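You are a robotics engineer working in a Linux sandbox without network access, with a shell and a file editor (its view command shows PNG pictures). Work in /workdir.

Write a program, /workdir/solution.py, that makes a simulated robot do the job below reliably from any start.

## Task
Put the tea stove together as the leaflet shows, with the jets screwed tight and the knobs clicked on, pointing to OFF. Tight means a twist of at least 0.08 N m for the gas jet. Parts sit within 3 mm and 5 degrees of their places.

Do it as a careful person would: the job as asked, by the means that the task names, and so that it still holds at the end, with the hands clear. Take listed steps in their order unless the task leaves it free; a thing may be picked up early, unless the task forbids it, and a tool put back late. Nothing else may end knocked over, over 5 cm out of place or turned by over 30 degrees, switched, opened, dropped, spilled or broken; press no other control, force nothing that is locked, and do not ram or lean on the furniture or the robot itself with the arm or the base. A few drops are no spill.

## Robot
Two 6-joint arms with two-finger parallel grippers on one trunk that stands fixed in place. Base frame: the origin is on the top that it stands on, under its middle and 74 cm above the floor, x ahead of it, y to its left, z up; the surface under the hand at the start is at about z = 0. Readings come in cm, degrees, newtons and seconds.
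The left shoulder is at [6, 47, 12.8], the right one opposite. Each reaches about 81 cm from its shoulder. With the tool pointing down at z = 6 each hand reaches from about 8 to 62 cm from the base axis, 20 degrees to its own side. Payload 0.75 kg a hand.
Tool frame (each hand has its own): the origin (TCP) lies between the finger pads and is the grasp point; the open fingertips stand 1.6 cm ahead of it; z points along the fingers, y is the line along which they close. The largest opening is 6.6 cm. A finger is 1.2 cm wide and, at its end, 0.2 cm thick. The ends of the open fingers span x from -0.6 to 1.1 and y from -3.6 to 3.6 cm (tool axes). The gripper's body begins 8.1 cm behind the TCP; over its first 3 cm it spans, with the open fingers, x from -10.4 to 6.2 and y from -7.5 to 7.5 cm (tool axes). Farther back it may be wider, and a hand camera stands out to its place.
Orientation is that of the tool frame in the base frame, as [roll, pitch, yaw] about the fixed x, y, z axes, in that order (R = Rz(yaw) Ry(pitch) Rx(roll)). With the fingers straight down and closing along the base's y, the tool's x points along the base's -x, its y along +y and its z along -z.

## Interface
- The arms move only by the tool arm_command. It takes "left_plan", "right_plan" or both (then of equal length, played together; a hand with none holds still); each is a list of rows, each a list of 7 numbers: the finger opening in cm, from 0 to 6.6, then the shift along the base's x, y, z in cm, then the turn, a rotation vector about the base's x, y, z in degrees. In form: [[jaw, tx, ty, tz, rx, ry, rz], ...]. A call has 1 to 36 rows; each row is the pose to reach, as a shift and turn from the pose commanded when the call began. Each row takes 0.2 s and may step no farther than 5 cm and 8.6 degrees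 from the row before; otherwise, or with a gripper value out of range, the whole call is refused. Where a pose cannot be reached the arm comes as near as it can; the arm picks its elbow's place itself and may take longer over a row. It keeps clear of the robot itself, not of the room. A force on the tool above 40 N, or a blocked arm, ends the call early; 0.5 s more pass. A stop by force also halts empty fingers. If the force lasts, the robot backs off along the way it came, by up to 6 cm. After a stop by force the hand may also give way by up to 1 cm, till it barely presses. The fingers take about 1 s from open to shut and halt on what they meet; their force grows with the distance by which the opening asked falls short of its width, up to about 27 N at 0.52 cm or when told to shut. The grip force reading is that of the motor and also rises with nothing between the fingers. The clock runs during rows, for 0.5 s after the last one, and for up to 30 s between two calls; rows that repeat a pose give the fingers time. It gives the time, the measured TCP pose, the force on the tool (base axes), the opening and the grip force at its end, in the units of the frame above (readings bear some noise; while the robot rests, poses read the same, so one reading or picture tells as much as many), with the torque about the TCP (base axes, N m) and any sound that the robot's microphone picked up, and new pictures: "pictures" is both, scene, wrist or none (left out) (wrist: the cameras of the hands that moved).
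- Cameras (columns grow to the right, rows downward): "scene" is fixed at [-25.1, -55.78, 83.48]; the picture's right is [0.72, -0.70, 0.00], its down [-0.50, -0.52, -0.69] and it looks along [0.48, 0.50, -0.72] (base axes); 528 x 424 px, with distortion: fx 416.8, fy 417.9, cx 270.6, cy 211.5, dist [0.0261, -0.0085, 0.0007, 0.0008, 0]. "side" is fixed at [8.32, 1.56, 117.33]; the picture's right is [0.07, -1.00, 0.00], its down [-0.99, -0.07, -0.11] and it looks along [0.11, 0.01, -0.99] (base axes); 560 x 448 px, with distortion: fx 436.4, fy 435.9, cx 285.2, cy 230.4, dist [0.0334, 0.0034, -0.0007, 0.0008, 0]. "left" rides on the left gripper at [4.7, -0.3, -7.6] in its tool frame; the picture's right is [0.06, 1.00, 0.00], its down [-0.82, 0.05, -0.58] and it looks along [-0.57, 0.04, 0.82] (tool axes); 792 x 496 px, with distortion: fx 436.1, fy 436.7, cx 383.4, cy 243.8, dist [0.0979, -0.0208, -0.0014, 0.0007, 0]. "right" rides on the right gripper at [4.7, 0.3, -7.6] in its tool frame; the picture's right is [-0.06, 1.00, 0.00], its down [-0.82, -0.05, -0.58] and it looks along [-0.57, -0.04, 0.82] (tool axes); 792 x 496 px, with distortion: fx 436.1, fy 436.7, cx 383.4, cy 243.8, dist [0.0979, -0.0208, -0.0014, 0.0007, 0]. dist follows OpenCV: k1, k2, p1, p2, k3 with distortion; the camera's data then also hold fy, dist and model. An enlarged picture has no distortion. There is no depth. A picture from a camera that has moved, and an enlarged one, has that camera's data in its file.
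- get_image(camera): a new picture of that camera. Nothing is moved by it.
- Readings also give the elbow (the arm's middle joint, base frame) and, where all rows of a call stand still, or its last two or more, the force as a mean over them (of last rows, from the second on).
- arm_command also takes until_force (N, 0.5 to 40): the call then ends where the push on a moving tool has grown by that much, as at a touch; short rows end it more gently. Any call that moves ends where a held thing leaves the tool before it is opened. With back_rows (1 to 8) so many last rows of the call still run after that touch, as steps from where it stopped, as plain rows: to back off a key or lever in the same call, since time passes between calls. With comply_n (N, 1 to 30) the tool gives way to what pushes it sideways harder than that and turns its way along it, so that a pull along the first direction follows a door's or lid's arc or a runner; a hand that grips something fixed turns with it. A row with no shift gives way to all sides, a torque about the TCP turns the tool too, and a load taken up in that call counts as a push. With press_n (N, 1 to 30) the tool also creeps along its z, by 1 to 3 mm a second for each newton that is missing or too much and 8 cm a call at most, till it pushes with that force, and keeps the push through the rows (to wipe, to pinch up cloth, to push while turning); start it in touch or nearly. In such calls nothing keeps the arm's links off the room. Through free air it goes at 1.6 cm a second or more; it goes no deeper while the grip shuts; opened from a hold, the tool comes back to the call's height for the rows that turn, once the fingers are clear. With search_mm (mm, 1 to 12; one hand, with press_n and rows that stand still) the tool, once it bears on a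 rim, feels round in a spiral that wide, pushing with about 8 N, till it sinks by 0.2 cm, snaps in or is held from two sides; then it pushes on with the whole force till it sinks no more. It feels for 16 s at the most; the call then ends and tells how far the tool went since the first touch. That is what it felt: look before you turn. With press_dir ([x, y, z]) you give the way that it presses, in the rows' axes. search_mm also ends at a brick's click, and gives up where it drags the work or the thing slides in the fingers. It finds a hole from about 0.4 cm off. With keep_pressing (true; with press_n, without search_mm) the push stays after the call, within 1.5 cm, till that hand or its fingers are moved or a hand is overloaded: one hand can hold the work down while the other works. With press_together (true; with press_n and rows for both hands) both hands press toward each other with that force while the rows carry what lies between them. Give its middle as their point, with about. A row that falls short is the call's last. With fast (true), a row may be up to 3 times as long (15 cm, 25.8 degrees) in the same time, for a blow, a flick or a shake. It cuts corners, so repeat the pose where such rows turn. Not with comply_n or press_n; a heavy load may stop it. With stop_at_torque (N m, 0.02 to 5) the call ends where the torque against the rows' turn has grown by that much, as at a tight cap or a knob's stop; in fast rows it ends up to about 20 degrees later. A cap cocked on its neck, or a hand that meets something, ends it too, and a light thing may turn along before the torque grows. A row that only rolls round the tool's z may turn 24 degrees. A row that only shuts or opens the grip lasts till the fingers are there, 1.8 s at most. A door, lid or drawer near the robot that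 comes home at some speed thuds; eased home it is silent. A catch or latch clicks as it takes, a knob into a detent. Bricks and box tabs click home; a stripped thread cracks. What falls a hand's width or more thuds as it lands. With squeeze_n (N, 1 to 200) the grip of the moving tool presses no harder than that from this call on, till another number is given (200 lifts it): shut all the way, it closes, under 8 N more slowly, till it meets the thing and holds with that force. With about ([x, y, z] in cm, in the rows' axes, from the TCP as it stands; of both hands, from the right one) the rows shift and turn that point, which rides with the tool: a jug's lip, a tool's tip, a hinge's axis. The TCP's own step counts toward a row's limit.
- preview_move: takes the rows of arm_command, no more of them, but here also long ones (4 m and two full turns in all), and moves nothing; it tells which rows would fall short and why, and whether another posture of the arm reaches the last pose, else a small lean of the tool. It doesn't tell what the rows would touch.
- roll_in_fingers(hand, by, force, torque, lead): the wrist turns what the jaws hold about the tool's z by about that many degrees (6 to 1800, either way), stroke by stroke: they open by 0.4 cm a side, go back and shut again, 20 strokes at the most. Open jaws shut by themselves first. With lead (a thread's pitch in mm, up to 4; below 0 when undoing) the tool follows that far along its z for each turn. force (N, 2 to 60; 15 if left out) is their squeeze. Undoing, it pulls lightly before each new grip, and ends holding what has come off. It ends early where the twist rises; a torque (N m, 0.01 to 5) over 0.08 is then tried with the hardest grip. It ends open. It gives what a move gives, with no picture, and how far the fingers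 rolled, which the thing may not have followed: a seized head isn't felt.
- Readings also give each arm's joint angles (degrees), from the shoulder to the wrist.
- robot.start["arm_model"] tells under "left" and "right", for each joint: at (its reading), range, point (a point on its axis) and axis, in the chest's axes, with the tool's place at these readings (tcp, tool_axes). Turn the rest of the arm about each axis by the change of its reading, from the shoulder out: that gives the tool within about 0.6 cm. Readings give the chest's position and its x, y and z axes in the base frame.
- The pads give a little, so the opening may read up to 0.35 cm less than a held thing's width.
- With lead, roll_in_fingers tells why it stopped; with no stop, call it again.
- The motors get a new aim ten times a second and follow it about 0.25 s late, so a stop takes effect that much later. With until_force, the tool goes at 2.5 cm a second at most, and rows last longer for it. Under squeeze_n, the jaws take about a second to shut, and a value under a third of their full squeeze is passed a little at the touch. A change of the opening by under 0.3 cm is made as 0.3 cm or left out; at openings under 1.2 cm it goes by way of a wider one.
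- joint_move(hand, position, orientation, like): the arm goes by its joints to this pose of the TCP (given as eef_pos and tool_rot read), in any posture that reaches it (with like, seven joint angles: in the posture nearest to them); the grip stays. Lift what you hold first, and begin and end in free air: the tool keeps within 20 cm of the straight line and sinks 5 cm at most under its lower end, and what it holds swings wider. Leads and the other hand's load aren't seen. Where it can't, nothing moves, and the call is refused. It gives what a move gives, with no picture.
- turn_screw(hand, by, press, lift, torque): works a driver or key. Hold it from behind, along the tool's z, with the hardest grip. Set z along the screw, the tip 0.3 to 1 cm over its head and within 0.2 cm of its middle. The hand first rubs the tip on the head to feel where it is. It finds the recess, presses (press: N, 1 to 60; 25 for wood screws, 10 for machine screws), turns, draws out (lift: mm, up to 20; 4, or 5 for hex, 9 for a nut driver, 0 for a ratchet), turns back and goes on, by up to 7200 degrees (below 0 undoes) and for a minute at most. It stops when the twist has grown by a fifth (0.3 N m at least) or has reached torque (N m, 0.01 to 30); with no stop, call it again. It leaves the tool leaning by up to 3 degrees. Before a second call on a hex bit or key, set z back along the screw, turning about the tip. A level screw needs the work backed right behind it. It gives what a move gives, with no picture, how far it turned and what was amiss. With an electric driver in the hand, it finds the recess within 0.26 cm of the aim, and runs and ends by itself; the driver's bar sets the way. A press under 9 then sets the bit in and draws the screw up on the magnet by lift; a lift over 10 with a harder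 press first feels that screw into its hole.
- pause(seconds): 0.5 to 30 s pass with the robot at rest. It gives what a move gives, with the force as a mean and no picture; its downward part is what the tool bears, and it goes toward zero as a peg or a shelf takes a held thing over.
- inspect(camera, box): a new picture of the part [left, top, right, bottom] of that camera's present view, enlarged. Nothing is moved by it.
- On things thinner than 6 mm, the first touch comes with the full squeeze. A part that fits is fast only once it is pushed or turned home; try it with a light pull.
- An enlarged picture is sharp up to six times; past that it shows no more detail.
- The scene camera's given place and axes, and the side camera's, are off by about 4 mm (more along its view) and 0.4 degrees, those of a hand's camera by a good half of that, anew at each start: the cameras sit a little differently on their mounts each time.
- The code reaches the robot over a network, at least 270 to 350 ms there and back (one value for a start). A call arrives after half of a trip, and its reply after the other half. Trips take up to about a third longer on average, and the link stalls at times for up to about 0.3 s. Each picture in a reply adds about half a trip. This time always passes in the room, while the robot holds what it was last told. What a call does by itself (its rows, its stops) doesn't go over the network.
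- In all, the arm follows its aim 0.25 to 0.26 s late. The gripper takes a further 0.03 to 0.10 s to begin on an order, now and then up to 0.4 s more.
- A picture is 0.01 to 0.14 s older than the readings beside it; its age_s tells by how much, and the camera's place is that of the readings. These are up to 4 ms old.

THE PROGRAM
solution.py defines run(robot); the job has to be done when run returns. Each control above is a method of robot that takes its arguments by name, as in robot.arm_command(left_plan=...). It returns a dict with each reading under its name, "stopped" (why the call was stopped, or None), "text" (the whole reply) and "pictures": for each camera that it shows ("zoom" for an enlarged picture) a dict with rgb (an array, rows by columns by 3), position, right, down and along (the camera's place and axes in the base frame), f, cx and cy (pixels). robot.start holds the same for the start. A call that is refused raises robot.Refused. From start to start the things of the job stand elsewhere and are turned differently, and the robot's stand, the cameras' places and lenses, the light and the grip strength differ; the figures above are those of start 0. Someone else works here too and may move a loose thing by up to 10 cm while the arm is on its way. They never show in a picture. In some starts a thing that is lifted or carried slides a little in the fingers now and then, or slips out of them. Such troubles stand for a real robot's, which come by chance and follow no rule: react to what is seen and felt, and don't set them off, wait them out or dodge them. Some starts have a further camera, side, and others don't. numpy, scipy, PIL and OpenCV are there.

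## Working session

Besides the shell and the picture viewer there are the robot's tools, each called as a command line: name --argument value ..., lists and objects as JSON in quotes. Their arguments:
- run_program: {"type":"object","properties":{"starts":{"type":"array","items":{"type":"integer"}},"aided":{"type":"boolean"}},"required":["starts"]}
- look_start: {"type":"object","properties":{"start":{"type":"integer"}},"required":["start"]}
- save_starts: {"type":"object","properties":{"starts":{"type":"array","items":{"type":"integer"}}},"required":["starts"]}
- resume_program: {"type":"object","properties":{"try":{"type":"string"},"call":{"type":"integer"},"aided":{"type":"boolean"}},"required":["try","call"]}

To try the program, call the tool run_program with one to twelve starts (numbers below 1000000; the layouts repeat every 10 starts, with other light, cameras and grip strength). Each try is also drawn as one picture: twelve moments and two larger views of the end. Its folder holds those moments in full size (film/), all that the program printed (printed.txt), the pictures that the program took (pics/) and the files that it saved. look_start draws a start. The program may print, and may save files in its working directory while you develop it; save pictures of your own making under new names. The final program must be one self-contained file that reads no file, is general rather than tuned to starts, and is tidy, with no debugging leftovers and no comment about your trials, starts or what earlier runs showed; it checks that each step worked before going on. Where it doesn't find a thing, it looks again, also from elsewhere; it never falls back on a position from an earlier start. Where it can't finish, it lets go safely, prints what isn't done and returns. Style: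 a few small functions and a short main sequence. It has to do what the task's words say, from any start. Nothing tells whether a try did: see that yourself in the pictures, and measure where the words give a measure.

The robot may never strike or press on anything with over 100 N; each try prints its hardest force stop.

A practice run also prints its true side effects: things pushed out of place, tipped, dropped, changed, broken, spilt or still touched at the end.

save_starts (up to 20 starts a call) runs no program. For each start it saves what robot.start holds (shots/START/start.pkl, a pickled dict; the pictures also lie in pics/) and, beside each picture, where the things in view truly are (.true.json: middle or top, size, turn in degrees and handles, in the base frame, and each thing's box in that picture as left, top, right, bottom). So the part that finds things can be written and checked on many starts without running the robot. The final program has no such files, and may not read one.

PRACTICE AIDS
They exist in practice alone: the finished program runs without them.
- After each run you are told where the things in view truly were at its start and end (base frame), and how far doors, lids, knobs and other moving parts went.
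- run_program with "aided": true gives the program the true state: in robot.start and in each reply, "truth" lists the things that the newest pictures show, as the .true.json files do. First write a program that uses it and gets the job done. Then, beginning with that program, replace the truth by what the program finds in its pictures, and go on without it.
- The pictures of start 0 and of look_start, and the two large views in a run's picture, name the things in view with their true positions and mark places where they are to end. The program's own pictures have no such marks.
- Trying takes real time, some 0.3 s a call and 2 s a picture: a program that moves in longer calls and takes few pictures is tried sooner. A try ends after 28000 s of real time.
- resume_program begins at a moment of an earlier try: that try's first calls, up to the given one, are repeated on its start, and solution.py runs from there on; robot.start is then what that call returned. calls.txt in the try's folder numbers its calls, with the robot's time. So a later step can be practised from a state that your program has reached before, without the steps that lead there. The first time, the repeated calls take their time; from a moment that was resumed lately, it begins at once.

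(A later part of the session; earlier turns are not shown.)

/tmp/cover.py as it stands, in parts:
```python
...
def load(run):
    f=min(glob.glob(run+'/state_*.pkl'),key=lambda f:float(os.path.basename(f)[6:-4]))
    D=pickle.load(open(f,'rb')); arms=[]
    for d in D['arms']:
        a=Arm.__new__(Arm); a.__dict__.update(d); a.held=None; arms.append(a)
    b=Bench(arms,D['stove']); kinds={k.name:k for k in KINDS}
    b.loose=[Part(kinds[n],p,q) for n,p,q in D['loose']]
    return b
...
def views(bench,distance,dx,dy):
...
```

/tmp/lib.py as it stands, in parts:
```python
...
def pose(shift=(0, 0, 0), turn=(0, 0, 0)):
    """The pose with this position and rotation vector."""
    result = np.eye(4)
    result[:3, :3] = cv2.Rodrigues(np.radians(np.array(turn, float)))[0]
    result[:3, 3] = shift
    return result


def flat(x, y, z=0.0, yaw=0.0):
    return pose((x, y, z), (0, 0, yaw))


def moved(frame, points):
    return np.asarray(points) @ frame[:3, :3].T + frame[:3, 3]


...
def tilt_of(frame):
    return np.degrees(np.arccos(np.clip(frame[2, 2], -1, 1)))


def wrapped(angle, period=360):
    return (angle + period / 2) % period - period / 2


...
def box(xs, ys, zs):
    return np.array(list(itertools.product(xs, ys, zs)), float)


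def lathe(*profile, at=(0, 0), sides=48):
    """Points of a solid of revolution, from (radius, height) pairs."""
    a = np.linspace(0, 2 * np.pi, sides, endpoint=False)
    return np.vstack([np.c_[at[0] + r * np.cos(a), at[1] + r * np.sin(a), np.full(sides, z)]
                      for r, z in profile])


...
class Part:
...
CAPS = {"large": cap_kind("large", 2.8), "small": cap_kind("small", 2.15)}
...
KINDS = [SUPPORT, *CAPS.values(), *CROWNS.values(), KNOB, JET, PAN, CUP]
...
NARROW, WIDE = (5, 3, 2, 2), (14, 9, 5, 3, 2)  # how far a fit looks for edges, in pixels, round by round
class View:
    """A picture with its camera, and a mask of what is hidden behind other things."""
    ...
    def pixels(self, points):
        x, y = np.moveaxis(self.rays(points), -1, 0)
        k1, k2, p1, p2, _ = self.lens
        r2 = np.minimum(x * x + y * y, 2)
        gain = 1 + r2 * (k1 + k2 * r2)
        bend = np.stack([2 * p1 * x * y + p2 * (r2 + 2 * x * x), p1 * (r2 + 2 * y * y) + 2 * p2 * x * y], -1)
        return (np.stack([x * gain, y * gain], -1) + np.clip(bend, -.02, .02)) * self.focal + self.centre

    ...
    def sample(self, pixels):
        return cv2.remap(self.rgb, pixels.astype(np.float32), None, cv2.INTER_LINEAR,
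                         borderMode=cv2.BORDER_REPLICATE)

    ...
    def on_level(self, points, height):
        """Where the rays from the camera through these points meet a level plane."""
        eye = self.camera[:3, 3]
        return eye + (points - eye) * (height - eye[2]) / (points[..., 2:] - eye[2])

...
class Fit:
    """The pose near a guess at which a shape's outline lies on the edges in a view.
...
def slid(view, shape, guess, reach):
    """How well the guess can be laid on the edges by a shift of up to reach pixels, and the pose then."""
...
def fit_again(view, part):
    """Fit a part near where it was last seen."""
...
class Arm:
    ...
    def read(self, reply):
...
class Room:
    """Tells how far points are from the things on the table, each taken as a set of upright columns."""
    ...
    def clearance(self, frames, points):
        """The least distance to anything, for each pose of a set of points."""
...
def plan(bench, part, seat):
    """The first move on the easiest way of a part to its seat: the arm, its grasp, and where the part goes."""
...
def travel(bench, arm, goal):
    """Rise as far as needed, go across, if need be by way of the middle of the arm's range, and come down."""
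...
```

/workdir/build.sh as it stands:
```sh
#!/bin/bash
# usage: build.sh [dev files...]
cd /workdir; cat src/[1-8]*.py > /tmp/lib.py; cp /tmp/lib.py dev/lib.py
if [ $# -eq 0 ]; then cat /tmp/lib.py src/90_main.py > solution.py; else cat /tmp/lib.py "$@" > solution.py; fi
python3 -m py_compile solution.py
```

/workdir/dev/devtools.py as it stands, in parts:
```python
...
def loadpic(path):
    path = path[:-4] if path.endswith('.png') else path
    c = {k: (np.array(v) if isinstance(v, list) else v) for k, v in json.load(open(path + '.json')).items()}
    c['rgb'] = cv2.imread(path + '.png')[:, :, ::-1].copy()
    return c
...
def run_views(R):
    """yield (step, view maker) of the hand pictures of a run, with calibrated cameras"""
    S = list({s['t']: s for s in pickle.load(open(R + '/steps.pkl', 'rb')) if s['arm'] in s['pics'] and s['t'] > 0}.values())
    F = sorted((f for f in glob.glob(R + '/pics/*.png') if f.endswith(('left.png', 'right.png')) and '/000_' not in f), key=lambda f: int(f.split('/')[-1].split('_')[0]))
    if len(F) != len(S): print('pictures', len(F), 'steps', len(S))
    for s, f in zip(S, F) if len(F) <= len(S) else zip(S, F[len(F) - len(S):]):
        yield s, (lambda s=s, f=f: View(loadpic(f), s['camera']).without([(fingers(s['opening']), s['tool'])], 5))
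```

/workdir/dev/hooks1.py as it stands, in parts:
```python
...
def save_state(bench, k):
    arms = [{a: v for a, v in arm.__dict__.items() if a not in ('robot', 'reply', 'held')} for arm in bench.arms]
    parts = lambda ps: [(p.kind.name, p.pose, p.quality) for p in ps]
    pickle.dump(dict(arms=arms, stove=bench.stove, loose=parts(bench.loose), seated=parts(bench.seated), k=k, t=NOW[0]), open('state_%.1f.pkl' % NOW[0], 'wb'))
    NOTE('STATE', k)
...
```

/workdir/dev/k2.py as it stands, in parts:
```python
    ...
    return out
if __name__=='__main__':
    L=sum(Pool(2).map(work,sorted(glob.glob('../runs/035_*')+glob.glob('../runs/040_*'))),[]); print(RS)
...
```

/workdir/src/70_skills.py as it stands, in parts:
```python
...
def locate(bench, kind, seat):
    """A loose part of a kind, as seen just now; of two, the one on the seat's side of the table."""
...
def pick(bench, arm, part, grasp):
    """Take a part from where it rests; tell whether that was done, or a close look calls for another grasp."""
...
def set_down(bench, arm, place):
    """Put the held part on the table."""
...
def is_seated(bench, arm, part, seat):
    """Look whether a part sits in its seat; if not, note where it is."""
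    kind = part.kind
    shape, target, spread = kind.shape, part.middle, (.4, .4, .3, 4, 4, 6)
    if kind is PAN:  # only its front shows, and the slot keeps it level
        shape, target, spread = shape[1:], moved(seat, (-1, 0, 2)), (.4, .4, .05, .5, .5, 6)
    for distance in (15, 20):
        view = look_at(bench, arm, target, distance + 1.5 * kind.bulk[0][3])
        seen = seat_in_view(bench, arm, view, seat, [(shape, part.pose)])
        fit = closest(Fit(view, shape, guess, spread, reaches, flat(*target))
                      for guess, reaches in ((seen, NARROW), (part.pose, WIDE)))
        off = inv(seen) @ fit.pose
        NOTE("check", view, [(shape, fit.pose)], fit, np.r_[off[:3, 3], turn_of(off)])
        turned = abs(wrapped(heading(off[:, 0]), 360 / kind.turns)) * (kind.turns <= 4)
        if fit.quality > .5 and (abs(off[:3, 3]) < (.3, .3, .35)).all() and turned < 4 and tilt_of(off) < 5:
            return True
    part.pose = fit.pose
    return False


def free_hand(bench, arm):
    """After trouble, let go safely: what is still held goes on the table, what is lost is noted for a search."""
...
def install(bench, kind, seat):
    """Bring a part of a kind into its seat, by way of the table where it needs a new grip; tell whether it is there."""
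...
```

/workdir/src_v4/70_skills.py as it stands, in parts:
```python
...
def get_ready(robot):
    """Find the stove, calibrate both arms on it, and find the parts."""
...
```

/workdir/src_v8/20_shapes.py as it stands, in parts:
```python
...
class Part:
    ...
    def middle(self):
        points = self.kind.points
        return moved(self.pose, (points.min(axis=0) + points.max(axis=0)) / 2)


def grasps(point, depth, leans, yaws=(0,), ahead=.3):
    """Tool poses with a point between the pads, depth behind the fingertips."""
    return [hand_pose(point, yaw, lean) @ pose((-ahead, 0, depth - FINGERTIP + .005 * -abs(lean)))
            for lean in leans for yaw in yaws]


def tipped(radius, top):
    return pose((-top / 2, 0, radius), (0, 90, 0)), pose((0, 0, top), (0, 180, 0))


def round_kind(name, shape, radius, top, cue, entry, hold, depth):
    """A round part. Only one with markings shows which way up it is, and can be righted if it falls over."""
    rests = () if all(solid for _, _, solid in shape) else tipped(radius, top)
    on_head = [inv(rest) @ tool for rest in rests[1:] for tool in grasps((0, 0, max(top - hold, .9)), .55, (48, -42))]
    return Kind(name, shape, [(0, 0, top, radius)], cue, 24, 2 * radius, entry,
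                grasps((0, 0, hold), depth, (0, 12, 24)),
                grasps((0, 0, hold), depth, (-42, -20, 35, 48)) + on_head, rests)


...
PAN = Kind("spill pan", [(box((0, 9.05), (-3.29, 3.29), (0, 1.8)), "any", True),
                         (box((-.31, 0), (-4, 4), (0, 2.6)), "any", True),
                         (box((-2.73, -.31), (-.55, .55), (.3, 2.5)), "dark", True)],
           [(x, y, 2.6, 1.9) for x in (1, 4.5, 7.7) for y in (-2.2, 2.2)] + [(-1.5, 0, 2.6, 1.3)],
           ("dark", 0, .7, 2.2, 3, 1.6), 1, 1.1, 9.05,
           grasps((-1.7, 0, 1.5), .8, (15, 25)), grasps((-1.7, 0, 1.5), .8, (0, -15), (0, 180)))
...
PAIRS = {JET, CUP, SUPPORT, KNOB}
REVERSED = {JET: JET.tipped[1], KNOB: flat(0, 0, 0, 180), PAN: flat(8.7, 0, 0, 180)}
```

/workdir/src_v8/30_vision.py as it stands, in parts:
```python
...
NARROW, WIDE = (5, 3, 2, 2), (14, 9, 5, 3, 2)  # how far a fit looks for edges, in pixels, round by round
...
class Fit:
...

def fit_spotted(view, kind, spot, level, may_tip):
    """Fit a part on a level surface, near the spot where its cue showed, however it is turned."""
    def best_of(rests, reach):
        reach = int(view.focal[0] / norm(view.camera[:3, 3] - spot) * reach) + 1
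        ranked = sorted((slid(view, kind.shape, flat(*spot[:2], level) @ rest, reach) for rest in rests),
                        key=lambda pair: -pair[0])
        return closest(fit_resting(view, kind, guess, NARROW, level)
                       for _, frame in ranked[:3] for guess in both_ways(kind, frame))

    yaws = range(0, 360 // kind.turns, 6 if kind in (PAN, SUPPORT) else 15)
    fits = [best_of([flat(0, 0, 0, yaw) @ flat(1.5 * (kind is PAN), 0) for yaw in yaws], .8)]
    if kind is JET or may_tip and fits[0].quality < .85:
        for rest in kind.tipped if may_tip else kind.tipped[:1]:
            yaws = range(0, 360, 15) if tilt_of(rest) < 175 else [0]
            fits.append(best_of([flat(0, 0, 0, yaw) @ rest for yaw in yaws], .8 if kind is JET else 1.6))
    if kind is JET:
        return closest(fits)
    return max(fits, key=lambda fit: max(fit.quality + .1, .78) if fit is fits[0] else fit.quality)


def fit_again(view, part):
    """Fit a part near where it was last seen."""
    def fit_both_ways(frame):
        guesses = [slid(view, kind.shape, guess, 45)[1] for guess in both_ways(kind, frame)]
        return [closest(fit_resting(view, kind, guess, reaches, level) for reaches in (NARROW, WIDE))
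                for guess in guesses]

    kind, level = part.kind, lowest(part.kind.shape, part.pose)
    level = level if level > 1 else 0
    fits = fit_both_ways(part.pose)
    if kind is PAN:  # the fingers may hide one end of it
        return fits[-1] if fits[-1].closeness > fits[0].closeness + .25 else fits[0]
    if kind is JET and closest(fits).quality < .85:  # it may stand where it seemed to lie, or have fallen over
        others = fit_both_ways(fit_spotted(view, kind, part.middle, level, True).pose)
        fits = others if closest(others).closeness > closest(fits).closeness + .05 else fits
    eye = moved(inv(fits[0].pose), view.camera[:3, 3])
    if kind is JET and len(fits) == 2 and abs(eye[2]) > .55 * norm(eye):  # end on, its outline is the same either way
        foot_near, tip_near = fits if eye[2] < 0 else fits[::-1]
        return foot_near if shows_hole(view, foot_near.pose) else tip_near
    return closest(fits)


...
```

```bash
cd /workdir && cat dev/head.py | head -60; echo ------; cat dev/flip.py | head -40; echo -----; cat dev/crop.py; cat dev/devtools.py | head -50; ls runs/054_start76/pics | head -12
```

```text
def put(bench, part, seat, rest):
    F = JET.tipped[1]
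    while True:
        ghost = Part(JET, part.pose @ F); bench.loose.remove(part); bench.loose.append(ghost)
        arm, grasp, place = plan(bench, ghost, seat)
        bench.loose.remove(ghost); bench.loose.append(part)
        assert pick(bench, arm, part, F @ grasp)
        if tilt_of(place) < 10: break
        part = set_down(bench, arm, place @ F)
    places = np.array([flat(*place[:2, 3], 0, yaw) @ rest for yaw in range(0, 360, 15)])
    costs = effort(arm, Room(bench), places[:, None] @ JET.spins @ inv(arm.held.pose), 3.1).min(axis=1); print('put', costs.min())
    part = set_down(bench, arm, places[costs.argmin()])
    part.pose = flat(*part.middle[:2], 0, 30) @ JET.tipped[0]; bench.upset.add(JET)
def run(robot):
    bench, first = load_state(robot, find_state(robot))
    for k, rest in ((0, JET.tipped[1]), (1, JET.tipped[2])):
        kind, seat = list(steps(bench.stove))[k]
        put(bench, locate(bench, kind, seat), seat, rest); NOTE('PUT')
        print(install(bench, kind, seat))
    pickle.dump(STEPLOG, open('steps.pkl', 'wb'))
------

def flip(bench, part):
    global free_places
    kind = part.kind; room = Room(bench, part)
    spots = [p for p in free_places(room, kind, False) if room.clearance(p[None], kind.points[::5])[0] > 4]
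    side = np.sign(part.middle[1])
    goal = min(spots, key=lambda p: norm(p[:2, 3] - (33, 40 * side))) @ kind.tipped[1]
    keep = kind.seating, kind.carrying, free_places
    kind.seating, kind.carrying = kind.carrying[-2:], kind.carrying[:-2] + kind.seating
    free_places = lambda room, kind, sideways: keep[2](room, kind, True)
    for _ in range(4):
        arm, grasp, place = plan(bench, part, goal)
        NOTE('flip', kind.name, arm.name, place[:3, 3], tilt_of(place))
        pick(bench, arm, part, grasp)
        part = set_down(bench, arm, place)
        if place is goal: break
    kind.seating, kind.carrying, free_places = keep
    part.pose = flat(*part.pose[:2, 3])
_install = install
def install(bench, kind, seat):
    if kind.name in FLIP:
        FLIP.remove(kind.name)
        try:
            flip(bench, locate(bench, kind, seat)); NOTE('FLIPPED')
        except Trouble as e:
            NOTE('FLIP FAILED', e); raise
    return _install(bench, kind, seat)
_locate = locate
def locate(bench, kind, seat):
    bench.upset = kind; return _locate(bench, kind, seat)
-----
exec(open('lib.py').read()); exec(open('hooks1.py').read().replace("open('notes.txt', 'w')","open('/dev/null','w')").replace('def NOTE(','def NOTE0(')); exec(open('devtools.py').read())
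import sys
def NOTE(*a): pass
R=sys.argv[1]; views={round(s['t'],1):(s,mk) for s,mk in run_views(R)}
tiles=[]
for a in sys.argv[2:]:
    t,x,y,z=map(float,a.split(',')); s,mk=views[t]; v=mk()
    p=np.array([x,y,z]) if z>=0 else moved(s['tool'],(0,0,1.2)); c=v.pixels(p); r=2.4*436/norm(v.camera[:3,3]-p)
    g=np.dstack(np.meshgrid(np.linspace(-r,r,320),np.linspace(-r,r,320)))+c
    im=np.clip(v.sample(g)[:,:,::-1],0,255).astype(np.uint8).copy(); cv2.putText(im,'%.1f'%t,(3,14),0,.5,(0,255,255)); tiles.append(im)
while len(tiles)%4: tiles.append(0*tiles[0])
cv2.imwrite('/tmp/m.png',np.vstack([np.hstack(tiles[i:i+4]) for i in range(0,len(tiles),4)]))
import pickle, json, glob, sys, os
def loadpic(path):
    path = path[:-4] if path.endswith('.png') else path
    c = {k: (np.array(v) if isinstance(v, list) else v) for k, v in json.load(open(path + '.json')).items()}
    c['rgb'] = cv2.imread(path + '.png')[:, :, ::-1].copy()
    return c
def draw(view, items, sc=1, mask=True, crop=None):
    im = cv2.resize(np.clip(view.rgb[:, :, ::-1], 0, 255).astype(np.uint8), None, fx=sc, fy=sc, interpolation=cv2.INTER_CUBIC).copy()
    if mask:
        for c in cv2.findContours(view.hidden, cv2.RETR_LIST, cv2.CHAIN_APPROX_SIMPLE)[0]:
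            cv2.polylines(im, [(c * sc).astype(np.int32)], True, (255, 200, 0), 1)
    for shape, frame in items:
        rim, px, n, con, _ = view.edge_points(shape, frame)
        if not len(rim): continue
        e, w = view.nearest_edges(px, n, con, 2)
        for p, ee, ww in zip(px, e, w):
            q = ((p + .5) * sc - .5) * 16
            cv2.circle(im, (int(q[0]), int(q[1])), 18, (0, 255, 0) if ww > .4 and norm(ee - p) < 1.5 else (255, 0, 255), -1, cv2.LINE_AA, 4)
    return im
np.set_printoptions(precision=2, suppress=True, linewidth=200)
def rectify(view, frame, ax, ay, xs, ys, cell, grid=1):
    X, Y = np.meshgrid(np.arange(xs[0], xs[1], cell), np.arange(ys[0], ys[1], cell * np.sign(ys[1] - ys[0])))
    P = np.zeros(X.shape + (3,)); P[..., ax] = X; P[..., ay] = Y
    im = np.clip(view.sample(view.pixels(moved(frame, P)))[:, :, ::-1], 0, 255).astype(np.uint8).copy()
    o = im.copy()
    for x in np.arange(np.ceil(xs[0] / grid) * grid, xs[1], grid):
        u = int(round((x - xs[0]) / cell)); cv2.line(o, (u, 0), (u, 9999), (0, 255, 255), 1); cv2.putText(im, '%g' % x, (u, 12), 0, .4, (255, 255, 0)); cv2.putText(o, '%g' % x, (u, 12), 0, .4, (255, 255, 0))
    for y in np.arange(np.ceil(min(ys) / grid) * grid, max(ys), grid):
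        u = int(round(abs(y - ys[0]) / cell)); cv2.line(o, (0, u), (9999, u), (0, 255, 255), 1); cv2.putText(im, '%g' % y, (0, u), 0, .4, (255, 255, 0)); cv2.putText(o, '%g' % y, (0, u), 0, .4, (255, 255, 0))
    return cv2.addWeighted(im, .7, o, .3, 0)
def scatter(x, y, c, title, size=(300, 230), ylim=None):
    im = np.full((size[1], size[0], 3), 255, np.uint8)
    if len(x) < 2: return im
    (x0, x1), (y0, y1) = np.percentile(x, (0.5, 99.5)), ylim or np.percentile(y, (0.5, 99.5))
    U = lambda v: int(10 + (v - x0) / (x1 - x0 + 1e-9) * (size[0] - 20)); V = lambda v: int(size[1] - 16 - (v - y0) / (y1 - y0 + 1e-9) * (size[1] - 36))
    cv2.line(im, (U(0), 0), (U(0), 999), (200, 200, 200)); cv2.line(im, (0, V(0)), (999, V(0)), (200, 200, 200))
    col = cv2.applyColorMap(((c - c.min()) / (np.ptp(c) + 1e-9) * 255).astype(np.uint8)[:, None], cv2.COLORMAP_JET)[:, 0]
    for a, b, k in zip(x, y, col): cv2.circle(im, (U(a), V(b)), 2, tuple(map(int, k)), -1)
    cv2.putText(im, title, (3, 12), 0, .42, 0); cv2.putText(im, 'x %.2f..%.2f y %.2f..%.2f' % (x0, x1, y0, y1), (3, size[1] - 3), 0, .4, 0); cv2.rectangle(im, (0, 0), size, 0)
    return im
def run_views(R):
    """yield (step, view maker) of the hand pictures of a run, with calibrated cameras"""
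    S = list({s['t']: s for s in pickle.load(open(R + '/steps.pkl', 'rb')) if s['arm'] in s['pics'] and s['t'] > 0}.values())
    F = sorted((f for f in glob.glob(R + '/pics/*.png') if f.endswith(('left.png', 'right.png')) and '/000_' not in f), key=lambda f: int(f.split('/')[-1].split('_')[0]))
    if len(F) != len(S): print('pictures', len(F), 'steps', len(S))
    for s, f in zip(S, F) if len(F) <= len(S) else zip(S, F[len(F) - len(S):]):
        yield s, (lambda s=s, f=f: View(loadpic(f), s['camera']).without([(fingers(s['opening']), s['tool'])], 5))
000_left.json
000_left.png
000_right.json
000_right.png
000_scene.json
000_scene.png
000_side.json
000_side.png
008_side.json
008_side.png
009_scene.json
009_scene.png
```

```bash
cd /workdir && ./build.sh >/dev/null; cp solution_final_v2.py solution.py; cd dev && cat > c1.py <<'EOF'
exec(open('lib.py').read()); exec(open('devtools.py').read())
import re
from multiprocessing import Pool
def NOTE(*a): pass
def grab(R):
    out=[]
    L=open(R+'/notes.txt').read().split('\n'); views={round(s['t'],1):(s,mk) for s,mk in run_views(R)}
    kind=None; stove=None
    for l in L:
        m=re.search(r'plan (.*?) (left|right) \[(.*?)\]',l)
        if m: kind={k.name:k for k in KINDS}[m.group(1)]; mid=np.array(m.group(3).split(),float)
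        if kind in CAPS.values() and ' pick #' in l and float(l.split()[0]) in views:
            s,mk=views[float(l.split()[0])]; v=mk()
            fit=fit_again(v,Part(kind,flat(*mid[:2])))
            if fit.quality>.55: out.append((R+' '+l.split()[0],kind.name,v.rgb.astype(np.float16),v.camera,fit.pose,v.focal,v.centre,v.lens))
    return out
if __name__=='__main__':
    runs=[r for r in sorted(glob.glob('../runs/0[3-5]*_start*')) if r[8:11] in('035','040','045','049','054')]
    with Pool(4) as p: D=sum(p.map(grab,runs),[])
    pos=[]
    for n,px,level in ((836,(280,234),0),(841,(381,123),0),(890,(380,156),9.72),(1265,(387,165),9.72)):
        v=View(loadpic('../runs/057_start90/pics/%d_right'%n)); kind=CAPS['small']
        ray=v.camera[:3,:3]@np.r_[(np.array(px)-v.centre)/v.focal,1]; p=v.on_level(v.camera[:3,3]+ray,level+.9)
        g=slid(v,kind.shape,flat(*p[:2],level),20)[1]
        fit=Fit(v,kind.shape,g,(1,1,1,2,2,5),NARROW); print(n,fit.quality)
        pos.append(('POS %d'%n,kind.name,v.rgb.astype(np.float16),v.camera,fit.pose,v.focal,v.centre,v.lens))
    pickle.dump(pos+D,open('/tmp/caps.pkl','wb')); print(len(D))
EOF
time python3 c1.py; cat > c2.py <<'EOF'
exec(open('lib.py').read()); exec(open('devtools.py').read())
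D=pickle.load(open('/tmp/caps.pkl','rb'))
def mk(d):
    v=View(dict(rgb=np.zeros((4,4,3)),f=1,cx=0,cy=0),d[3]); v.rgb=d[2].astype(np.float32); v.focal,v.centre,v.lens=d[5:8]; return v
F=pose((0,0,2.1),(0,180,0))
if __name__=='__main__':
    tiles=[]
    for d in D[:4]+D[4::3][:36]:
        v=mk(d); g=np.dstack([*np.meshgrid(np.linspace(-3,3,160),np.linspace(-3,3,160)),np.zeros((160,160))])
        im=np.clip(v.sample(v.pixels(moved(d[4]@F,g)))[:,:,::-1]*2,0,255).astype(np.uint8).copy(); cv2.putText(im,d[0][-14:],(2,12),0,.4,(0,255,255)); tiles.append(im)
    while len(tiles)%8: tiles.append(0*tiles[0])
    cv2.imwrite('/tmp/m.png',np.vstack([np.hstack(tiles[i:i+8]) for i in range(0,len(tiles),8)]))
EOF
python3 c2.py
```

```text
836 1.0
841 1.0
890 0.8754893076116388
1265 0.8131549510047551
99
real	0m3.934s
user	0m6.328s
sys	0m0.728s
```

View /tmp/m.png

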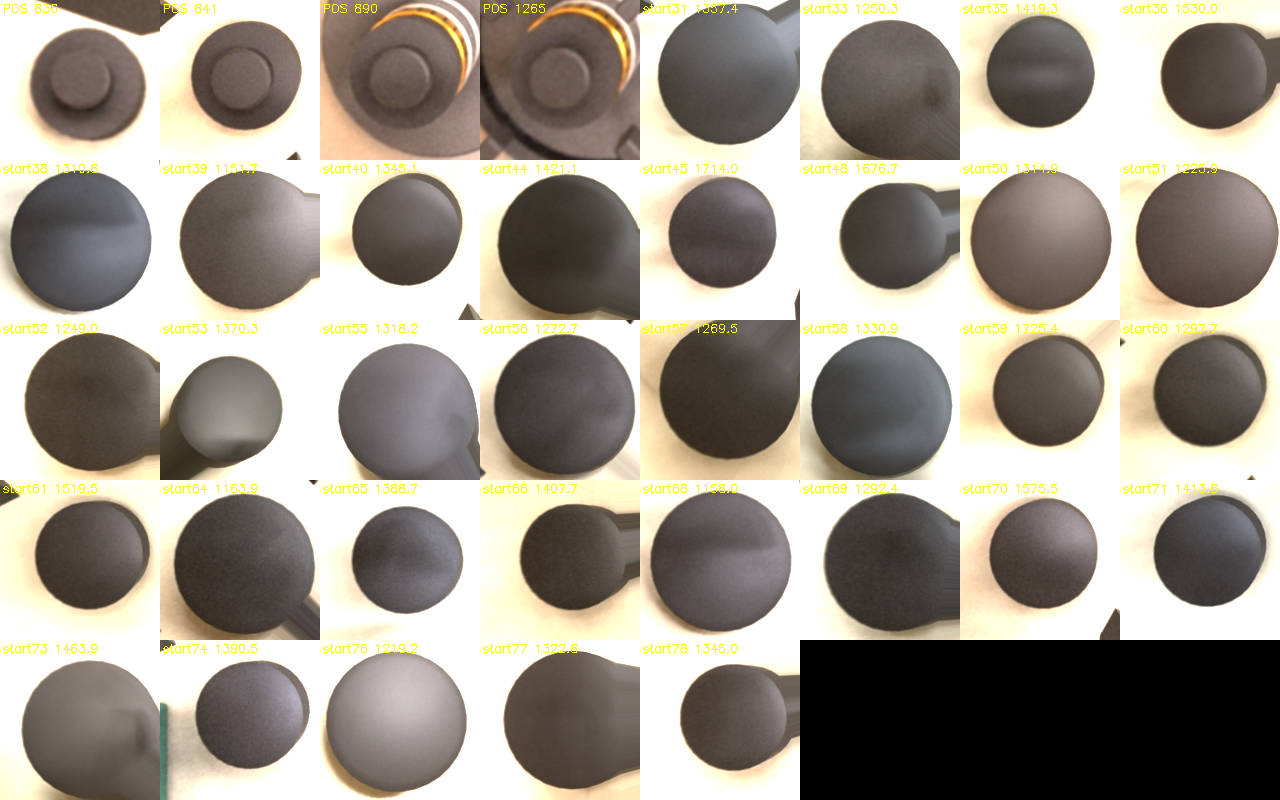

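```bash
cd /workdir/dev && cat > c3.py <<'EOF'
exec(open('c2.py').read().split("if __name__")[0])
def stat(view,end,radii,reach=.3):
    steps=np.arange(-reach,reach+.01,.075)
    circles=box(steps,steps,[0])[:,None]+lathe(*((r,0) for r in radii))
    shades=np.log(view.sample(view.pixels(moved(end,circles))).mean(axis=2)+10).reshape(len(circles),3,-1)
    return np.median(-np.diff(shades,2,axis=1)[:,0],axis=1).max()
for radii in ((.8,1,1.2),(.75,1,1.25),(.85,1.05,1.25),(.7,.95,1.2),(.9,1.1,1.3),(.7,1,1.3)):
    s=np.array([stat(mk(d),d[4]@F,radii) for d in D])
    print(radii,'pos',s[:4].round(3).tolist(),'neg max %.3f p95 %.3f'%(s[4:].max(),np.percentile(s[4:],95)),D[4+s[4:].argmax()][:2])
print([round(float(abs(e[2])/norm(e)),2) for e in (moved(inv(d[4]),d[3][:3,3]) for d in D)][:60])
EOF
python3 c3.py
```

```text
(0.8, 1, 1.2) pos [0.2549999952316284, 0.2590000033378601, 0.20600000023841858, 0.19499999284744263] neg max 0.060 p95 0.031 ('../runs/054_start72 1511.5', 'small burner cap')
(0.75, 1, 1.25) pos [0.26499998569488525, 0.2590000033378601, 0.24899999797344208, 0.23199999332427979] neg max 0.036 p95 0.034 ('../runs/054_start74 1312.7', 'large burner cap')
(0.85, 1.05, 1.25) pos [0.1850000023841858, 0.23100000619888306, 0.20100000500679016, 0.21699999272823334] neg max 0.041 p95 0.033 ('../runs/049_start66 1344.8', 'large burner cap')
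(0.7, 0.95, 1.2) pos [0.2639999985694885, 0.2529999911785126, 0.23499999940395355, 0.20900000631809235] neg max 0.044 p95 0.037 ('../runs/054_start73 1544.8', 'small burner cap')
(0.9, 1.1, 1.3) pos [0.028999999165534973, 0.07699999958276749, 0.15000000596046448, 0.1459999978542328] neg max 0.048 p95 0.033 ('../runs/054_start72 1511.5', 'small burner cap')
(0.7, 1, 1.3) pos [0.23000000417232513, 0.20100000500679016, 0.2409999966621399, 0.23800000548362732] neg max 0.052 p95 0.036 ('../runs/054_start73 1544.8', 'small burner cap')
[0.94, 0.94, 0.92, 0.92, 0.89, 1.0, 0.82, 0.81, 0.81, 0.8, 0.95, 1.0, 0.94, 0.8, 0.88, 0.94, 1.0, 0.94, 0.81, 0.89, 0.89, 0.79, 0.89, 0.9, 0.82, 0.9, 0.88, 0.81, 0.94, 1.0, 0.95, 0.81, 0.89, 0.89, 1.0, 0.95, 0.89, 0.94, 0.98, 0.88, 0.81, 0.88, 0.8, 0.81, 0.95, 0.94, 0.8, 0.95, 0.98, 0.95, 0.8, 0.81, 0.81, 0.95, 1.0, 0.95, 0.89, 0.81, 0.89, 1.0]
```

```bash
cd /workdir && python3 - <<'EOF'
def sub(path, old, new):
    t=open(path).read(); assert t.count(old)==1,(path,old,t.count(old)); open(path,'w').write(t.replace(old,new))
S='src/20_shapes.py'
sub(S,'''    """A round part. Only one with markings shows which way up it is, and can be righted if it falls over."""
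    rests = () if all(solid for _, _, solid in shape) else tipped(radius, top)
    on_head = [inv(rest) @ tool for rest in rests[1:] for tool in grasps((0, 0, max(top - hold, .9)), .55, (48, -42))]
''','''    """A round part. If it falls over, it is righted by quarter turns between grasps that lean either way."""
    rests = tipped(radius, top)
    on_head = [inv(rests[1]) @ tool for tool in grasps((0, 0, max(top - hold, .9)), .55, (48, -42))]
''')
sub(S,'''PAN: flat(8.7, 0, 0, 180)}''','''PAN: flat(8.7, 0, 0, 180)}
CAP_OVER = pose((0, 0, 2.1), (0, 180, 0))  # turns a cap over about the middle of its rim''')
V='src/30_vision.py'
sub(V,'''def fit_spotted(view''','''def shows_spigot(view, kind, frame):
    """Whether a part whose outline fits an upright cap is one on its head, with the rim of its spigot in sight."""
    if kind not in CAPS.values() or tilt_of(frame) > 20:
        return False
    steps = np.linspace(-.3, .3, 9)
    circles = box(steps, steps, [0])[:, None] + lathe((.75, 0), (1, 0), (1.25, 0))
    shades = np.log(view.sample(view.pixels(moved(frame @ CAP_OVER, circles))).mean(axis=2) + 10)
    inside, rim, outside = np.split(shades, 3, axis=1)
    return np.median(2 * rim - inside - outside, axis=1).max() > .1


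def fit_spotted(view''')
sub(V,'''    if kind is PAN:  # the fingers may hide one end of it
''','''    if shows_spigot(view, kind, fits[0].pose):
        return fit_both_ways(fits[0].pose @ CAP_OVER)[0]
    if kind is PAN:  # the fingers may hide one end of it
''')
K='src/70_skills.py'
sub(K,'''        turned = abs(wrapped(''','''        if shows_spigot(view, kind, fit.pose):
            break
        turned = abs(wrapped(''')
EOF
cat > dev/flip2.py <<'EOF'

def flip(bench, part):
    global free_places
    kind = part.kind; room = Room(bench, part)
    spots = [p for p in free_places(room, kind, False) if room.clearance(p[None], kind.hull)[0] > 3]
    goal = min(spots, key=lambda p: norm(p[:2, 3] - (33, 40 * np.sign(part.middle[1])))) @ kind.tipped[1]
    keep = kind.seating, kind.carrying, free_places
    kind.seating, kind.carrying = kind.carrying[-2:], kind.carrying[:-2] + kind.seating
    free_places = lambda room, kind, sideways: keep[2](room, kind, True)
    try:
        for _ in range(4):
            arm, grasp, place = plan(bench, part, goal)
            NOTE('flip', kind.name, arm.name, place[:3, 3], tilt_of(place))
            pick(bench, arm, part, grasp)
            part = set_down(bench, arm, place)
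            if place is goal: break
    finally:
        kind.seating, kind.carrying, free_places = keep
    part.pose = flat(*part.pose[:2, 3]); bench.upset.add(kind)
def run(robot):
    bench = get_ready(robot)
    for k, (kind, seat) in list(enumerate(steps(bench.stove)))[2:8]:
        save_state(bench, k)
        if kind in CAPS.values():
            try:
                flip(bench, locate(bench, kind, seat)); NOTE('FLIPPED'); print('flipped', kind.name)
            except Trouble as e:
                NOTE('FLIP FAILED', e); print('flip failed', e); bench.upset.add(kind)
                for arm in bench.arms: free_hand(bench, arm)
        print(k, kind.name, install(bench, kind, seat))
    for arm in bench.arms: travel(bench, arm, arm.rest)
    pickle.dump(STEPLOG, open('steps.pkl', 'wb'))
EOF
./build.sh dev/hooks1.py dev/flip2.py; cd dev; cat > c4.py <<'EOF'
exec(open('c2.py').read().split("if __name__")[0])
import re
kinds={k.name:k for k in KINDS}
print([bool(shows_spigot(mk(d),kinds[d[1]],d[4])) for d in D[:4]], sum(shows_spigot(mk(d),kinds[d[1]],d[4]) for d in D[4:]))
n=bad=0
for R in sorted(glob.glob('../runs/0[45]*_start*')):
    if R[8:11] not in ('040','045','049','054'): continue
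    views={round(s['t'],1):(s,m) for s,m in run_views(R)}; stove=pickle.load(open(glob.glob(R+'/state_*.pkl')[0],'rb'))['stove']; k=None
    for l in open(R+'/notes.txt'):
        if 'STATE' in l: k=int(l.split()[-1])
        if k in (6,7) and ' check #' in l and float(l.split()[0]) in views:
            kind,seat=list(steps(stove))[k]; v=views[float(l.split()[0])][1]()
            fit=Fit(v,kind.shape,seat,(.4,.4,.3,4,4,6),WIDE); n+=1; bad+=shows_spigot(v,kind,fit.pose)
print('seated caps',n,'false alarms',bad)
EOF
python3 c4.py
```

```text
[True, True, True, True] 0
seated caps 70 false alarms 0
```

run_program --starts '[70,72,75,76,77,78]' --aided false

```text
start 70: the program ran to its end; ended at 1423 s after 844 calls; force stops 0; side effects: none; picture: runs/058_start70/film.png
truly, at the start (base frame, cm): pan support middle [35.1, 32.7, 3.3], turned -142.0 degrees; mixer cup middle [9.7, 23.4, 1.5], turned 100.0 degrees; large flame crown middle [6.3, -32.3, 1.0], turned 170.0 degrees; large burner cap middle [22.5, 50.7, 0.9], turned 11.0 degrees; pan support middle [47.0, -26.6, 3.3], turned 16.0 degrees; mixer cup middle [26.1, -33.1, 1.5], turned 5.0 degrees; small flame crown middle [8.3, 12.4, 1.0], turned -176.0 degrees; small burner cap middle [24.5, -24.2, 0.9], turned -174.0 degrees; spill pan middle [14.3, -3.7, 1.3], turned -106.0 degrees; gas jet middle [15.0, 6.9, 0.8], turned 169.0 degrees; gas knob middle [28.8, 19.2, 1.3], turned 160.0 degrees; gas jet middle [33.1, -32.5, 0.8], turned -31.0 degrees; gas knob middle [10.7, -15.4, 1.3], turned -150.0 degrees
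truly, at the end (base frame, cm): pan support middle [35.1, 32.7, 3.3], turned -142.0 degrees; mixer cup middle [36.9, 8.5, 7.0], turned 136.0 degrees; large flame crown middle [36.9, 8.4, 8.7], turned 76.0 degrees; large burner cap middle [37.0, 8.4, 9.9], turned -127.0 degrees; pan support middle [47.0, -26.6, 3.3], turned 16.0 degrees; mixer cup middle [36.9, -8.5, 7.0], turned 23.0 degrees; small flame crown middle [36.9, -8.5, 8.7], turned 141.0 degrees; small burner cap middle [36.9, -8.5, 9.9], turned 20.0 degrees; spill pan middle [14.3, -3.7, 1.3], turned -106.0 degrees; gas jet middle [15.0, 6.9, 0.8], turned 169.0 degrees; gas knob middle [28.8, 19.2, 1.3], turned 160.0 degrees; gas jet middle [33.1, -32.5, 0.8], turned -31.0 degrees; gas knob middle [10.7, -15.4, 1.3], turned -150.0 degrees
2 mixer cup True
3 mixer cup True
4 large flame crown True
5 small flame crown True
flipped large burner cap
6 large burner cap True
flipped small burner cap
7 small burner cap True

start 72: the program ran to its end; ended at 1133 s after 648 calls; force stops 0; side effects: none; picture: runs/058_start72/film.png
truly, at the start (base frame, cm): pan support middle [45.1, 21.3, 3.3], turned 126.0 degrees; mixer cup middle [21.1, 17.9, 1.5], turned -56.0 degrees; large flame crown middle [31.5, -50.8, 1.0], turned -22.0 degrees; large burner cap middle [43.3, 41.5, 0.9], turned -96.0 degrees; pan support middle [49.0, -37.7, 3.3], turned -50.0 degrees; mixer cup middle [42.0, -55.6, 1.5], turned 39.0 degrees; small flame crown middle [33.4, 38.4, 1.0], turned -17.0 degrees; small burner cap middle [32.1, -29.3, 0.9], turned 55.0 degrees; spill pan middle [18.5, -25.2, 1.3], turned 41.0 degrees; gas jet middle [25.1, 7.0, 0.8], turned 107.0 degrees; gas knob middle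 [26.8, -6.0, 1.3], turned -132.0 degrees; gas jet middle [16.2, -3.9, 0.8], turned 16.0 degrees; gas knob middle [24.1, -13.9, 1.3], turned 66.0 degrees
truly, at the end (base frame, cm): pan support middle [45.1, 21.3, 3.3], turned 126.0 degrees; mixer cup middle [41.9, 3.5, 7.0], turned -43.0 degrees; large flame crown middle [41.9, 3.5, 8.7], turned 38.0 degrees; large burner cap middle [41.9, 3.5, 9.9], turned -137.0 degrees; pan support middle [49.0, -37.7, 3.3], turned -50.0 degrees; mixer cup middle [41.9, -13.5, 7.0], turned 89.0 degrees; small flame crown middle [41.9, -13.6, 8.7], turned -90.0 degrees; small burner cap middle [41.8, -13.6, 9.9], turned -49.0 degrees; spill pan middle [18.5, -25.2, 1.3], turned 41.0 degrees; gas jet middle [25.1, 7.0, 0.8], turned 107.0 degrees; gas knob middle [26.8, -6.0, 1.3], turned -132.0 degrees; gas jet middle [16.2, -3.9, 0.8], turned 16.0 degrees; gas knob middle [24.1, -13.9, 1.3], turned 66.0 degrees
2 mixer cup True
3 mixer cup True
4 large flame crown True
5 small flame crown True
flip failed the large burner cap is not where it was
6 large burner cap True
flipped small burner cap
7 small burner cap True

start 75: the program ran to its end; ended at 1472 s after 861 calls; force stops 0; side effects: none; picture: runs/058_start75/film.png
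truly, at the start (base frame, cm): pan support middle [52.3, 23.4, 3.3], turned 178.0 degrees; mixer cup middle [39.5, 17.9, 1.5], turned 23.0 degrees; large flame crown middle [8.6, -31.7, 1.0], turned -132.0 degrees; large burner cap middle [20.4, 13.1, 0.9], turned -160.0 degrees; pan support middle [46.5, -39.6, 3.3], turned 143.0 degrees; mixer cup middle [33.6, -54.9, 1.5], turned 110.0 degrees; small flame crown middle [31.0, 30.1, 1.0], turned 108.0 degrees; small burner cap middle [22.8, -35.6, 0.9], turned 102.0 degrees; spill pan middle [10.0, -14.3, 1.3], turned 23.0 degrees; gas jet middle [22.5, 3.3, 0.8], turned -49.0 degrees; gas knob middle [24.9, -12.3, 1.3], turned -85.0 degrees; gas jet middle [28.3, -40.7, 0.8], turned -2.0 degrees; gas knob middle [31.6, -30.1, 1.3], turned 118.0 degrees
truly, at the end (base frame, cm): pan support middle [52.3, 23.4, 3.3], turned 178.0 degrees; mixer cup middle [41.9, -1.5, 7.0], turned 1.0 degrees; large flame crown middle [41.9, -1.5, 8.7], turned -89.0 degrees; large burner cap middle [41.9, -1.5, 9.9], turned 40.0 degrees; pan support middle [46.5, -39.6, 3.3], turned 143.0 degrees; mixer cup middle [42.0, -18.4, 7.0], turned 174.0 degrees; small flame crown middle [41.9, -18.5, 8.7], turned 39.0 degrees; small burner cap middle [41.9, -18.5, 9.9], turned -2.0 degrees; spill pan middle [10.0, -14.3, 1.3], turned 23.0 degrees; gas jet middle [22.5, 3.3, 0.8], turned -49.0 degrees; gas knob middle [24.9, -12.3, 1.3], turned -85.0 degrees; gas jet middle [28.3, -40.7, 0.8], turned -2.0 degrees; gas knob middle [31.6, -30.1, 1.3], turned 118.0 degrees
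2 mixer cup True
3 mixer cup True
4 large flame crown True
5 small flame crown True
flipped large burner cap
6 large burner cap True
flipped small burner cap
Trying again, as the right arm stopped: stopped in row 5 (right hand): the held thing left the tool; the commanded pose is now the measured one.
7 small burner cap True

start 76: the program ran to its end; ended at 1299 s after 775 calls; force stops 0; side effects: none; picture: runs/058_start76/film.png
truly, at the start (base frame, cm): pan support middle [42.4, 42.5, 3.3], turned 100.0 degrees; mixer cup middle [17.1, 29.3, 1.5], turned 160.0 degrees; large flame crown middle [9.4, -29.4, 1.0], turned 59.0 degrees; large burner cap middle [20.6, 50.5, 0.9], turned -154.0 degrees; pan support middle [33.7, -17.2, 3.3], turned 22.0 degrees; mixer cup middle [10.5, -4.4, 1.5], turned 165.0 degrees; small flame crown middle [40.1, 58.7, 1.0], turned 92.0 degrees; small burner cap middle [44.8, -32.9, 0.9], turned 62.0 degrees; spill pan middle [17.6, 6.7, 1.3], turned 63.0 degrees; gas jet middle [42.5, 31.1, 0.8], turned 158.0 degrees; gas knob middle [48.3, 22.7, 1.3], turned 86.0 degrees; gas jet middle [21.6, -14.6, 0.8], turned -52.0 degrees; gas knob middle [38.7, -43.9, 1.3], turned 3.0 degrees
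truly, at the end (base frame, cm): pan support middle [42.4, 42.5, 3.3], turned 100.0 degrees; mixer cup middle [36.9, 18.5, 7.0], turned 147.0 degrees; large flame crown middle [36.9, 18.5, 8.7], turned 107.0 degrees; large burner cap middle [36.9, 18.5, 9.9], turned 38.0 degrees; pan support middle [33.7, -17.2, 3.3], turned 22.0 degrees; mixer cup middle [36.9, 1.6, 7.0], turned 120.0 degrees; small flame crown middle [36.9, 1.5, 8.7], turned 0.0 degrees; small burner cap middle [36.9, 1.5, 9.9], turned 91.0 degrees; spill pan middle [17.6, 6.7, 1.3], turned 63.0 degrees; gas jet middle [42.5, 31.1, 0.8], turned 158.0 degrees; gas knob middle [48.3, 22.7, 1.3], turned 86.0 degrees; gas jet middle [21.6, -14.6, 0.8], turned -52.0 degrees; gas knob middle [38.7, -43.9, 1.3], turned 3.0 degrees
2 mixer cup True
3 mixer cup True
4 large flame crown True
5 small flame crown True
flipped large burner cap
6 large burner cap True
flipped small burner cap
7 small burner cap True

start 77: the program ran to its end; ended at 1413 s after 823 calls; force stops 0; side effects: none; picture: runs/058_start77/film.png
truly, at the start (base frame, cm): pan support middle [47.6, 25.6, 3.3], turned -11.0 degrees; mixer cup middle [26.2, 26.4, 1.5], turned -167.0 degrees; large flame crown middle [21.1, -57.0, 1.0], turned 108.0 degrees; large burner cap middle [32.3, 44.9, 0.9], turned 23.0 degrees; pan support middle [50.8, -39.6, 3.3], turned 56.0 degrees; mixer cup middle [13.7, -29.7, 1.5], turned 126.0 degrees; small flame crown middle [23.3, 34.8, 1.0], turned 72.0 degrees; small burner cap middle [34.3, -40.3, 0.9], turned 27.0 degrees; spill pan middle [20.4, -8.0, 1.3], turned -77.0 degrees; gas jet middle [25.6, 13.2, 0.8], turned -162.0 degrees; gas knob middle [22.8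, 6.9, 1.3], turned -43.0 degrees; gas jet middle [16.2, 1.8, 0.8], turned 134.0 degrees; gas knob middle [23.1, -30.8, 1.3], turned 93.0 degrees
truly, at the end (base frame, cm): pan support middle [47.6, 25.6, 3.3], turned -11.0 degrees; mixer cup middle [41.9, 3.5, 7.0], turned -164.0 degrees; large flame crown middle [41.8, 3.4, 8.7], turned -31.0 degrees; large burner cap middle [41.8, 3.5, 9.9], turned 49.0 degrees; pan support middle [50.8, -39.6, 3.3], turned 56.0 degrees; mixer cup middle [41.9, -13.5, 7.0], turned 143.0 degrees; small flame crown middle [41.9, -13.6, 8.7], turned -36.0 degrees; small burner cap middle [41.9, -13.6, 9.9], turned 90.0 degrees; spill pan middle [20.4, -8.0, 1.3], turned -77.0 degrees; gas jet middle [25.6, 13.2, 0.8], turned -162.0 degrees; gas knob middle [22.8, 6.9, 1.3], turned -43.0 degrees; gas jet middle [16.2, 1.8, 0.8], turned 134.0 degrees; gas knob middle [23.1, -30.8, 1.3], turned 93.0 degrees
2 mixer cup True
3 mixer cup True
4 large flame crown True
5 small flame crown True
flipped large burner cap
6 large burner cap True
flipped small burner cap
Trying again, as the small burner cap is not where it was.
Trying again, as the right arm stopped: stopped in row 4 (right hand): the held thing left the tool; the commanded pose is now the measured one.
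7 small burner cap True

start 78: the program ran to its end; ended at 1593 s after 922 calls; force stops 0; side effects: none; picture: runs/058_start78/film.png
truly, at the start (base frame, cm): pan support middle [49.0, 35.8, 3.3], turned 17.0 degrees; mixer cup middle [26.9, 39.4, 1.5], turned 99.0 degrees; large flame crown middle [60.1, -32.9, 1.0], turned -90.0 degrees; large burner cap middle [15.1, 33.5, 0.9], turned 3.0 degrees; pan support middle [40.7, -22.8, 3.3], turned -90.0 degrees; mixer cup middle [18.1, 5.9, 1.5], turned -80.0 degrees; small flame crown middle [19.4, 19.2, 1.0], turned -106.0 degrees; small burner cap middle [42.7, -39.0, 0.9], turned 39.0 degrees; spill pan middle [26.1, -19.6, 1.3], turned 165.0 degrees; gas jet middle [36.7, 42.9, 0.8], turned -160.0 degrees; gas knob middle [24.5, 52.0, 1.3], turned 69.0 degrees; gas jet middle [36.1, -39.5, 0.8], turned -66.0 degrees; gas knob middle [25.9, -35.1, 1.3], turned 154.0 degrees
truly, at the end (base frame, cm): pan support middle [49.0, 35.8, 3.3], turned 17.0 degrees; mixer cup middle [41.9, 13.5, 7.0], turned 78.0 degrees; large flame crown middle [42.0, 13.5, 8.7], turned 169.0 degrees; large burner cap middle [41.9, 13.5, 9.9], turned 175.0 degrees; pan support middle [40.7, -22.8, 3.3], turned -90.0 degrees; mixer cup middle [41.9, -3.5, 7.0], turned -105.0 degrees; small flame crown middle [41.9, -3.4, 8.7], turned -99.0 degrees; small burner cap middle [41.9, -3.4, 9.9], turned 58.0 degrees; spill pan middle [26.1, -19.6, 1.3], turned 165.0 degrees; gas jet middle [36.7, 42.9, 0.8], turned -160.0 degrees; gas knob middle [24.5, 52.0, 1.3], turned 69.0 degrees; gas jet middle [36.1, -39.5, 0.8], turned -66.0 degrees; gas knob middle [25.9, -35.1, 1.3], turned 154.0 degrees
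2 mixer cup True
3 mixer cup True
Trying again, as the large flame crown is not where it was.
4 large flame crown True
5 small flame crown True
flipped large burner cap
6 large burner cap True
flipped small burner cap
7 small burner cap True
```

```bash
cd /workdir; for s in 70 72 75 76 77 78; do echo "== $s"; sed -n '/STATE 6$/,$p' runs/058_start$s/notes.txt | grep -E "FLIP|RETRY| plan | pick |STATE|set down" | awk '{ if ($2=="pick") printf "pick(%s %s) ", $3,$4; else if ($2=="plan") printf "plan "; else if ($2=="set") printf "down(%s) ",$4; else printf "\n[%s %s %s] ", $1,$2,$3 }'; echo; done
```

```text
== 70

[772.8 STATE 6] pick(#66 q1.00) down(0.08) pick(#68 q1.00) down(-0.01) 
[904.3 FLIPPED ] plan pick(#71 q1.00) plan pick(#72 q0.76) down(0.03) plan pick(#74 q0.96) down(0.16) plan pick(#76 q0.98) 
[1110.1 STATE 7] pick(#84 q0.98) down(-0.09) pick(#86 q1.00) down(-0.03) 
[1229.4 FLIPPED ] plan pick(#89 q1.00) plan pick(#90 q0.64) down(0.09) plan pick(#92 q1.00) down(0.05) plan pick(#94 q1.00) 
== 72

[708.9 STATE 6] pick(#58 q0.01) 
[735.6 FLIP FAILED] plan pick(#60 q1.00) 
[812.8 STATE 7] pick(#68 q1.00) down(-0.11) pick(#70 q1.00) down(-0.11) 
[942.2 FLIPPED ] plan pick(#73 q1.00) plan pick(#74 q0.64) down(0.14) plan pick(#76 q1.00) down(0.01) plan pick(#78 q1.00) 
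== 75

[740.2 STATE 6] pick(#60 q1.00) down(-0.11) pick(#62 q1.00) down(-0.07) 
[883.1 FLIPPED ] plan pick(#65 q1.00) plan pick(#66 q0.81) down(0.00) plan pick(#68 q0.83) down(0.06) plan pick(#70 q1.00) 
[1064.8 STATE 7] pick(#78 q1.00) down(-0.06) pick(#80 q0.76) down(0.01) 
[1181.5 FLIPPED ] plan pick(#83 q1.00) plan pick(#84 q0.63) 
[1230.3 RETRY the] plan pick(#86 q1.00) plan pick(#87 q1.00) down(-0.09) plan pick(#89 q0.60) down(0.07) plan pick(#91 q1.00) 
== 76

[656.0 STATE 6] pick(#58 q1.00) down(0.04) pick(#60 q0.82) down(0.11) 
[782.4 FLIPPED ] plan pick(#63 q1.00) plan pick(#64 q1.00) down(0.04) plan pick(#66 q0.97) down(0.14) plan pick(#68 q1.00) 
[972.4 STATE 7] pick(#76 q1.00) down(-0.09) pick(#78 q1.00) down(-0.11) 
[1103.5 FLIPPED ] plan pick(#81 q1.00) plan pick(#82 q0.88) down(-0.06) plan pick(#84 q0.65) down(-0.03) plan pick(#86 q1.00) 
== 77

[695.8 STATE 6] pick(#58 q1.00) down(-0.08) pick(#60 q1.00) down(-0.10) 
[824.3 FLIPPED ] plan pick(#63 q1.00) plan pick(#64 q0.78) down(-0.01) plan pick(#66 q0.83) down(0.26) plan pick(#68 q0.97) 
[1008.1 STATE 7] pick(#76 q1.00) down(-0.02) pick(#78 q1.00) down(-0.09) 
[1141.3 FLIPPED ] plan pick(#81 q0.02) 
[1161.8 RETRY the] plan pick(#83 q1.00) plan pick(#84 q0.62) 
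[1208.4 RETRY the] plan pick(#86 q1.00) plan pick(#87 q1.00) down(-0.02) plan pick(#89 q0.76) down(0.04) plan pick(#91 q1.00) 
== 78

[949.0 STATE 6] pick(#85 q1.00) down(-0.03) pick(#87 q1.00) down(-0.09) 
[1075.2 FLIPPED ] plan pick(#90 q1.00) plan pick(#91 q1.00) down(-0.01) plan pick(#93 q1.00) down(0.10) plan pick(#95 q1.00) 
[1258.3 STATE 7] pick(#103 q1.00) down(-0.10) pick(#105 q0.98) down(-0.13) 
[1390.8 FLIPPED ] plan pick(#108 q1.00) plan pick(#109 q0.90) down(-0.06) plan pick(#111 q0.71) down(0.18) plan pick(#113 q1.00) 
```

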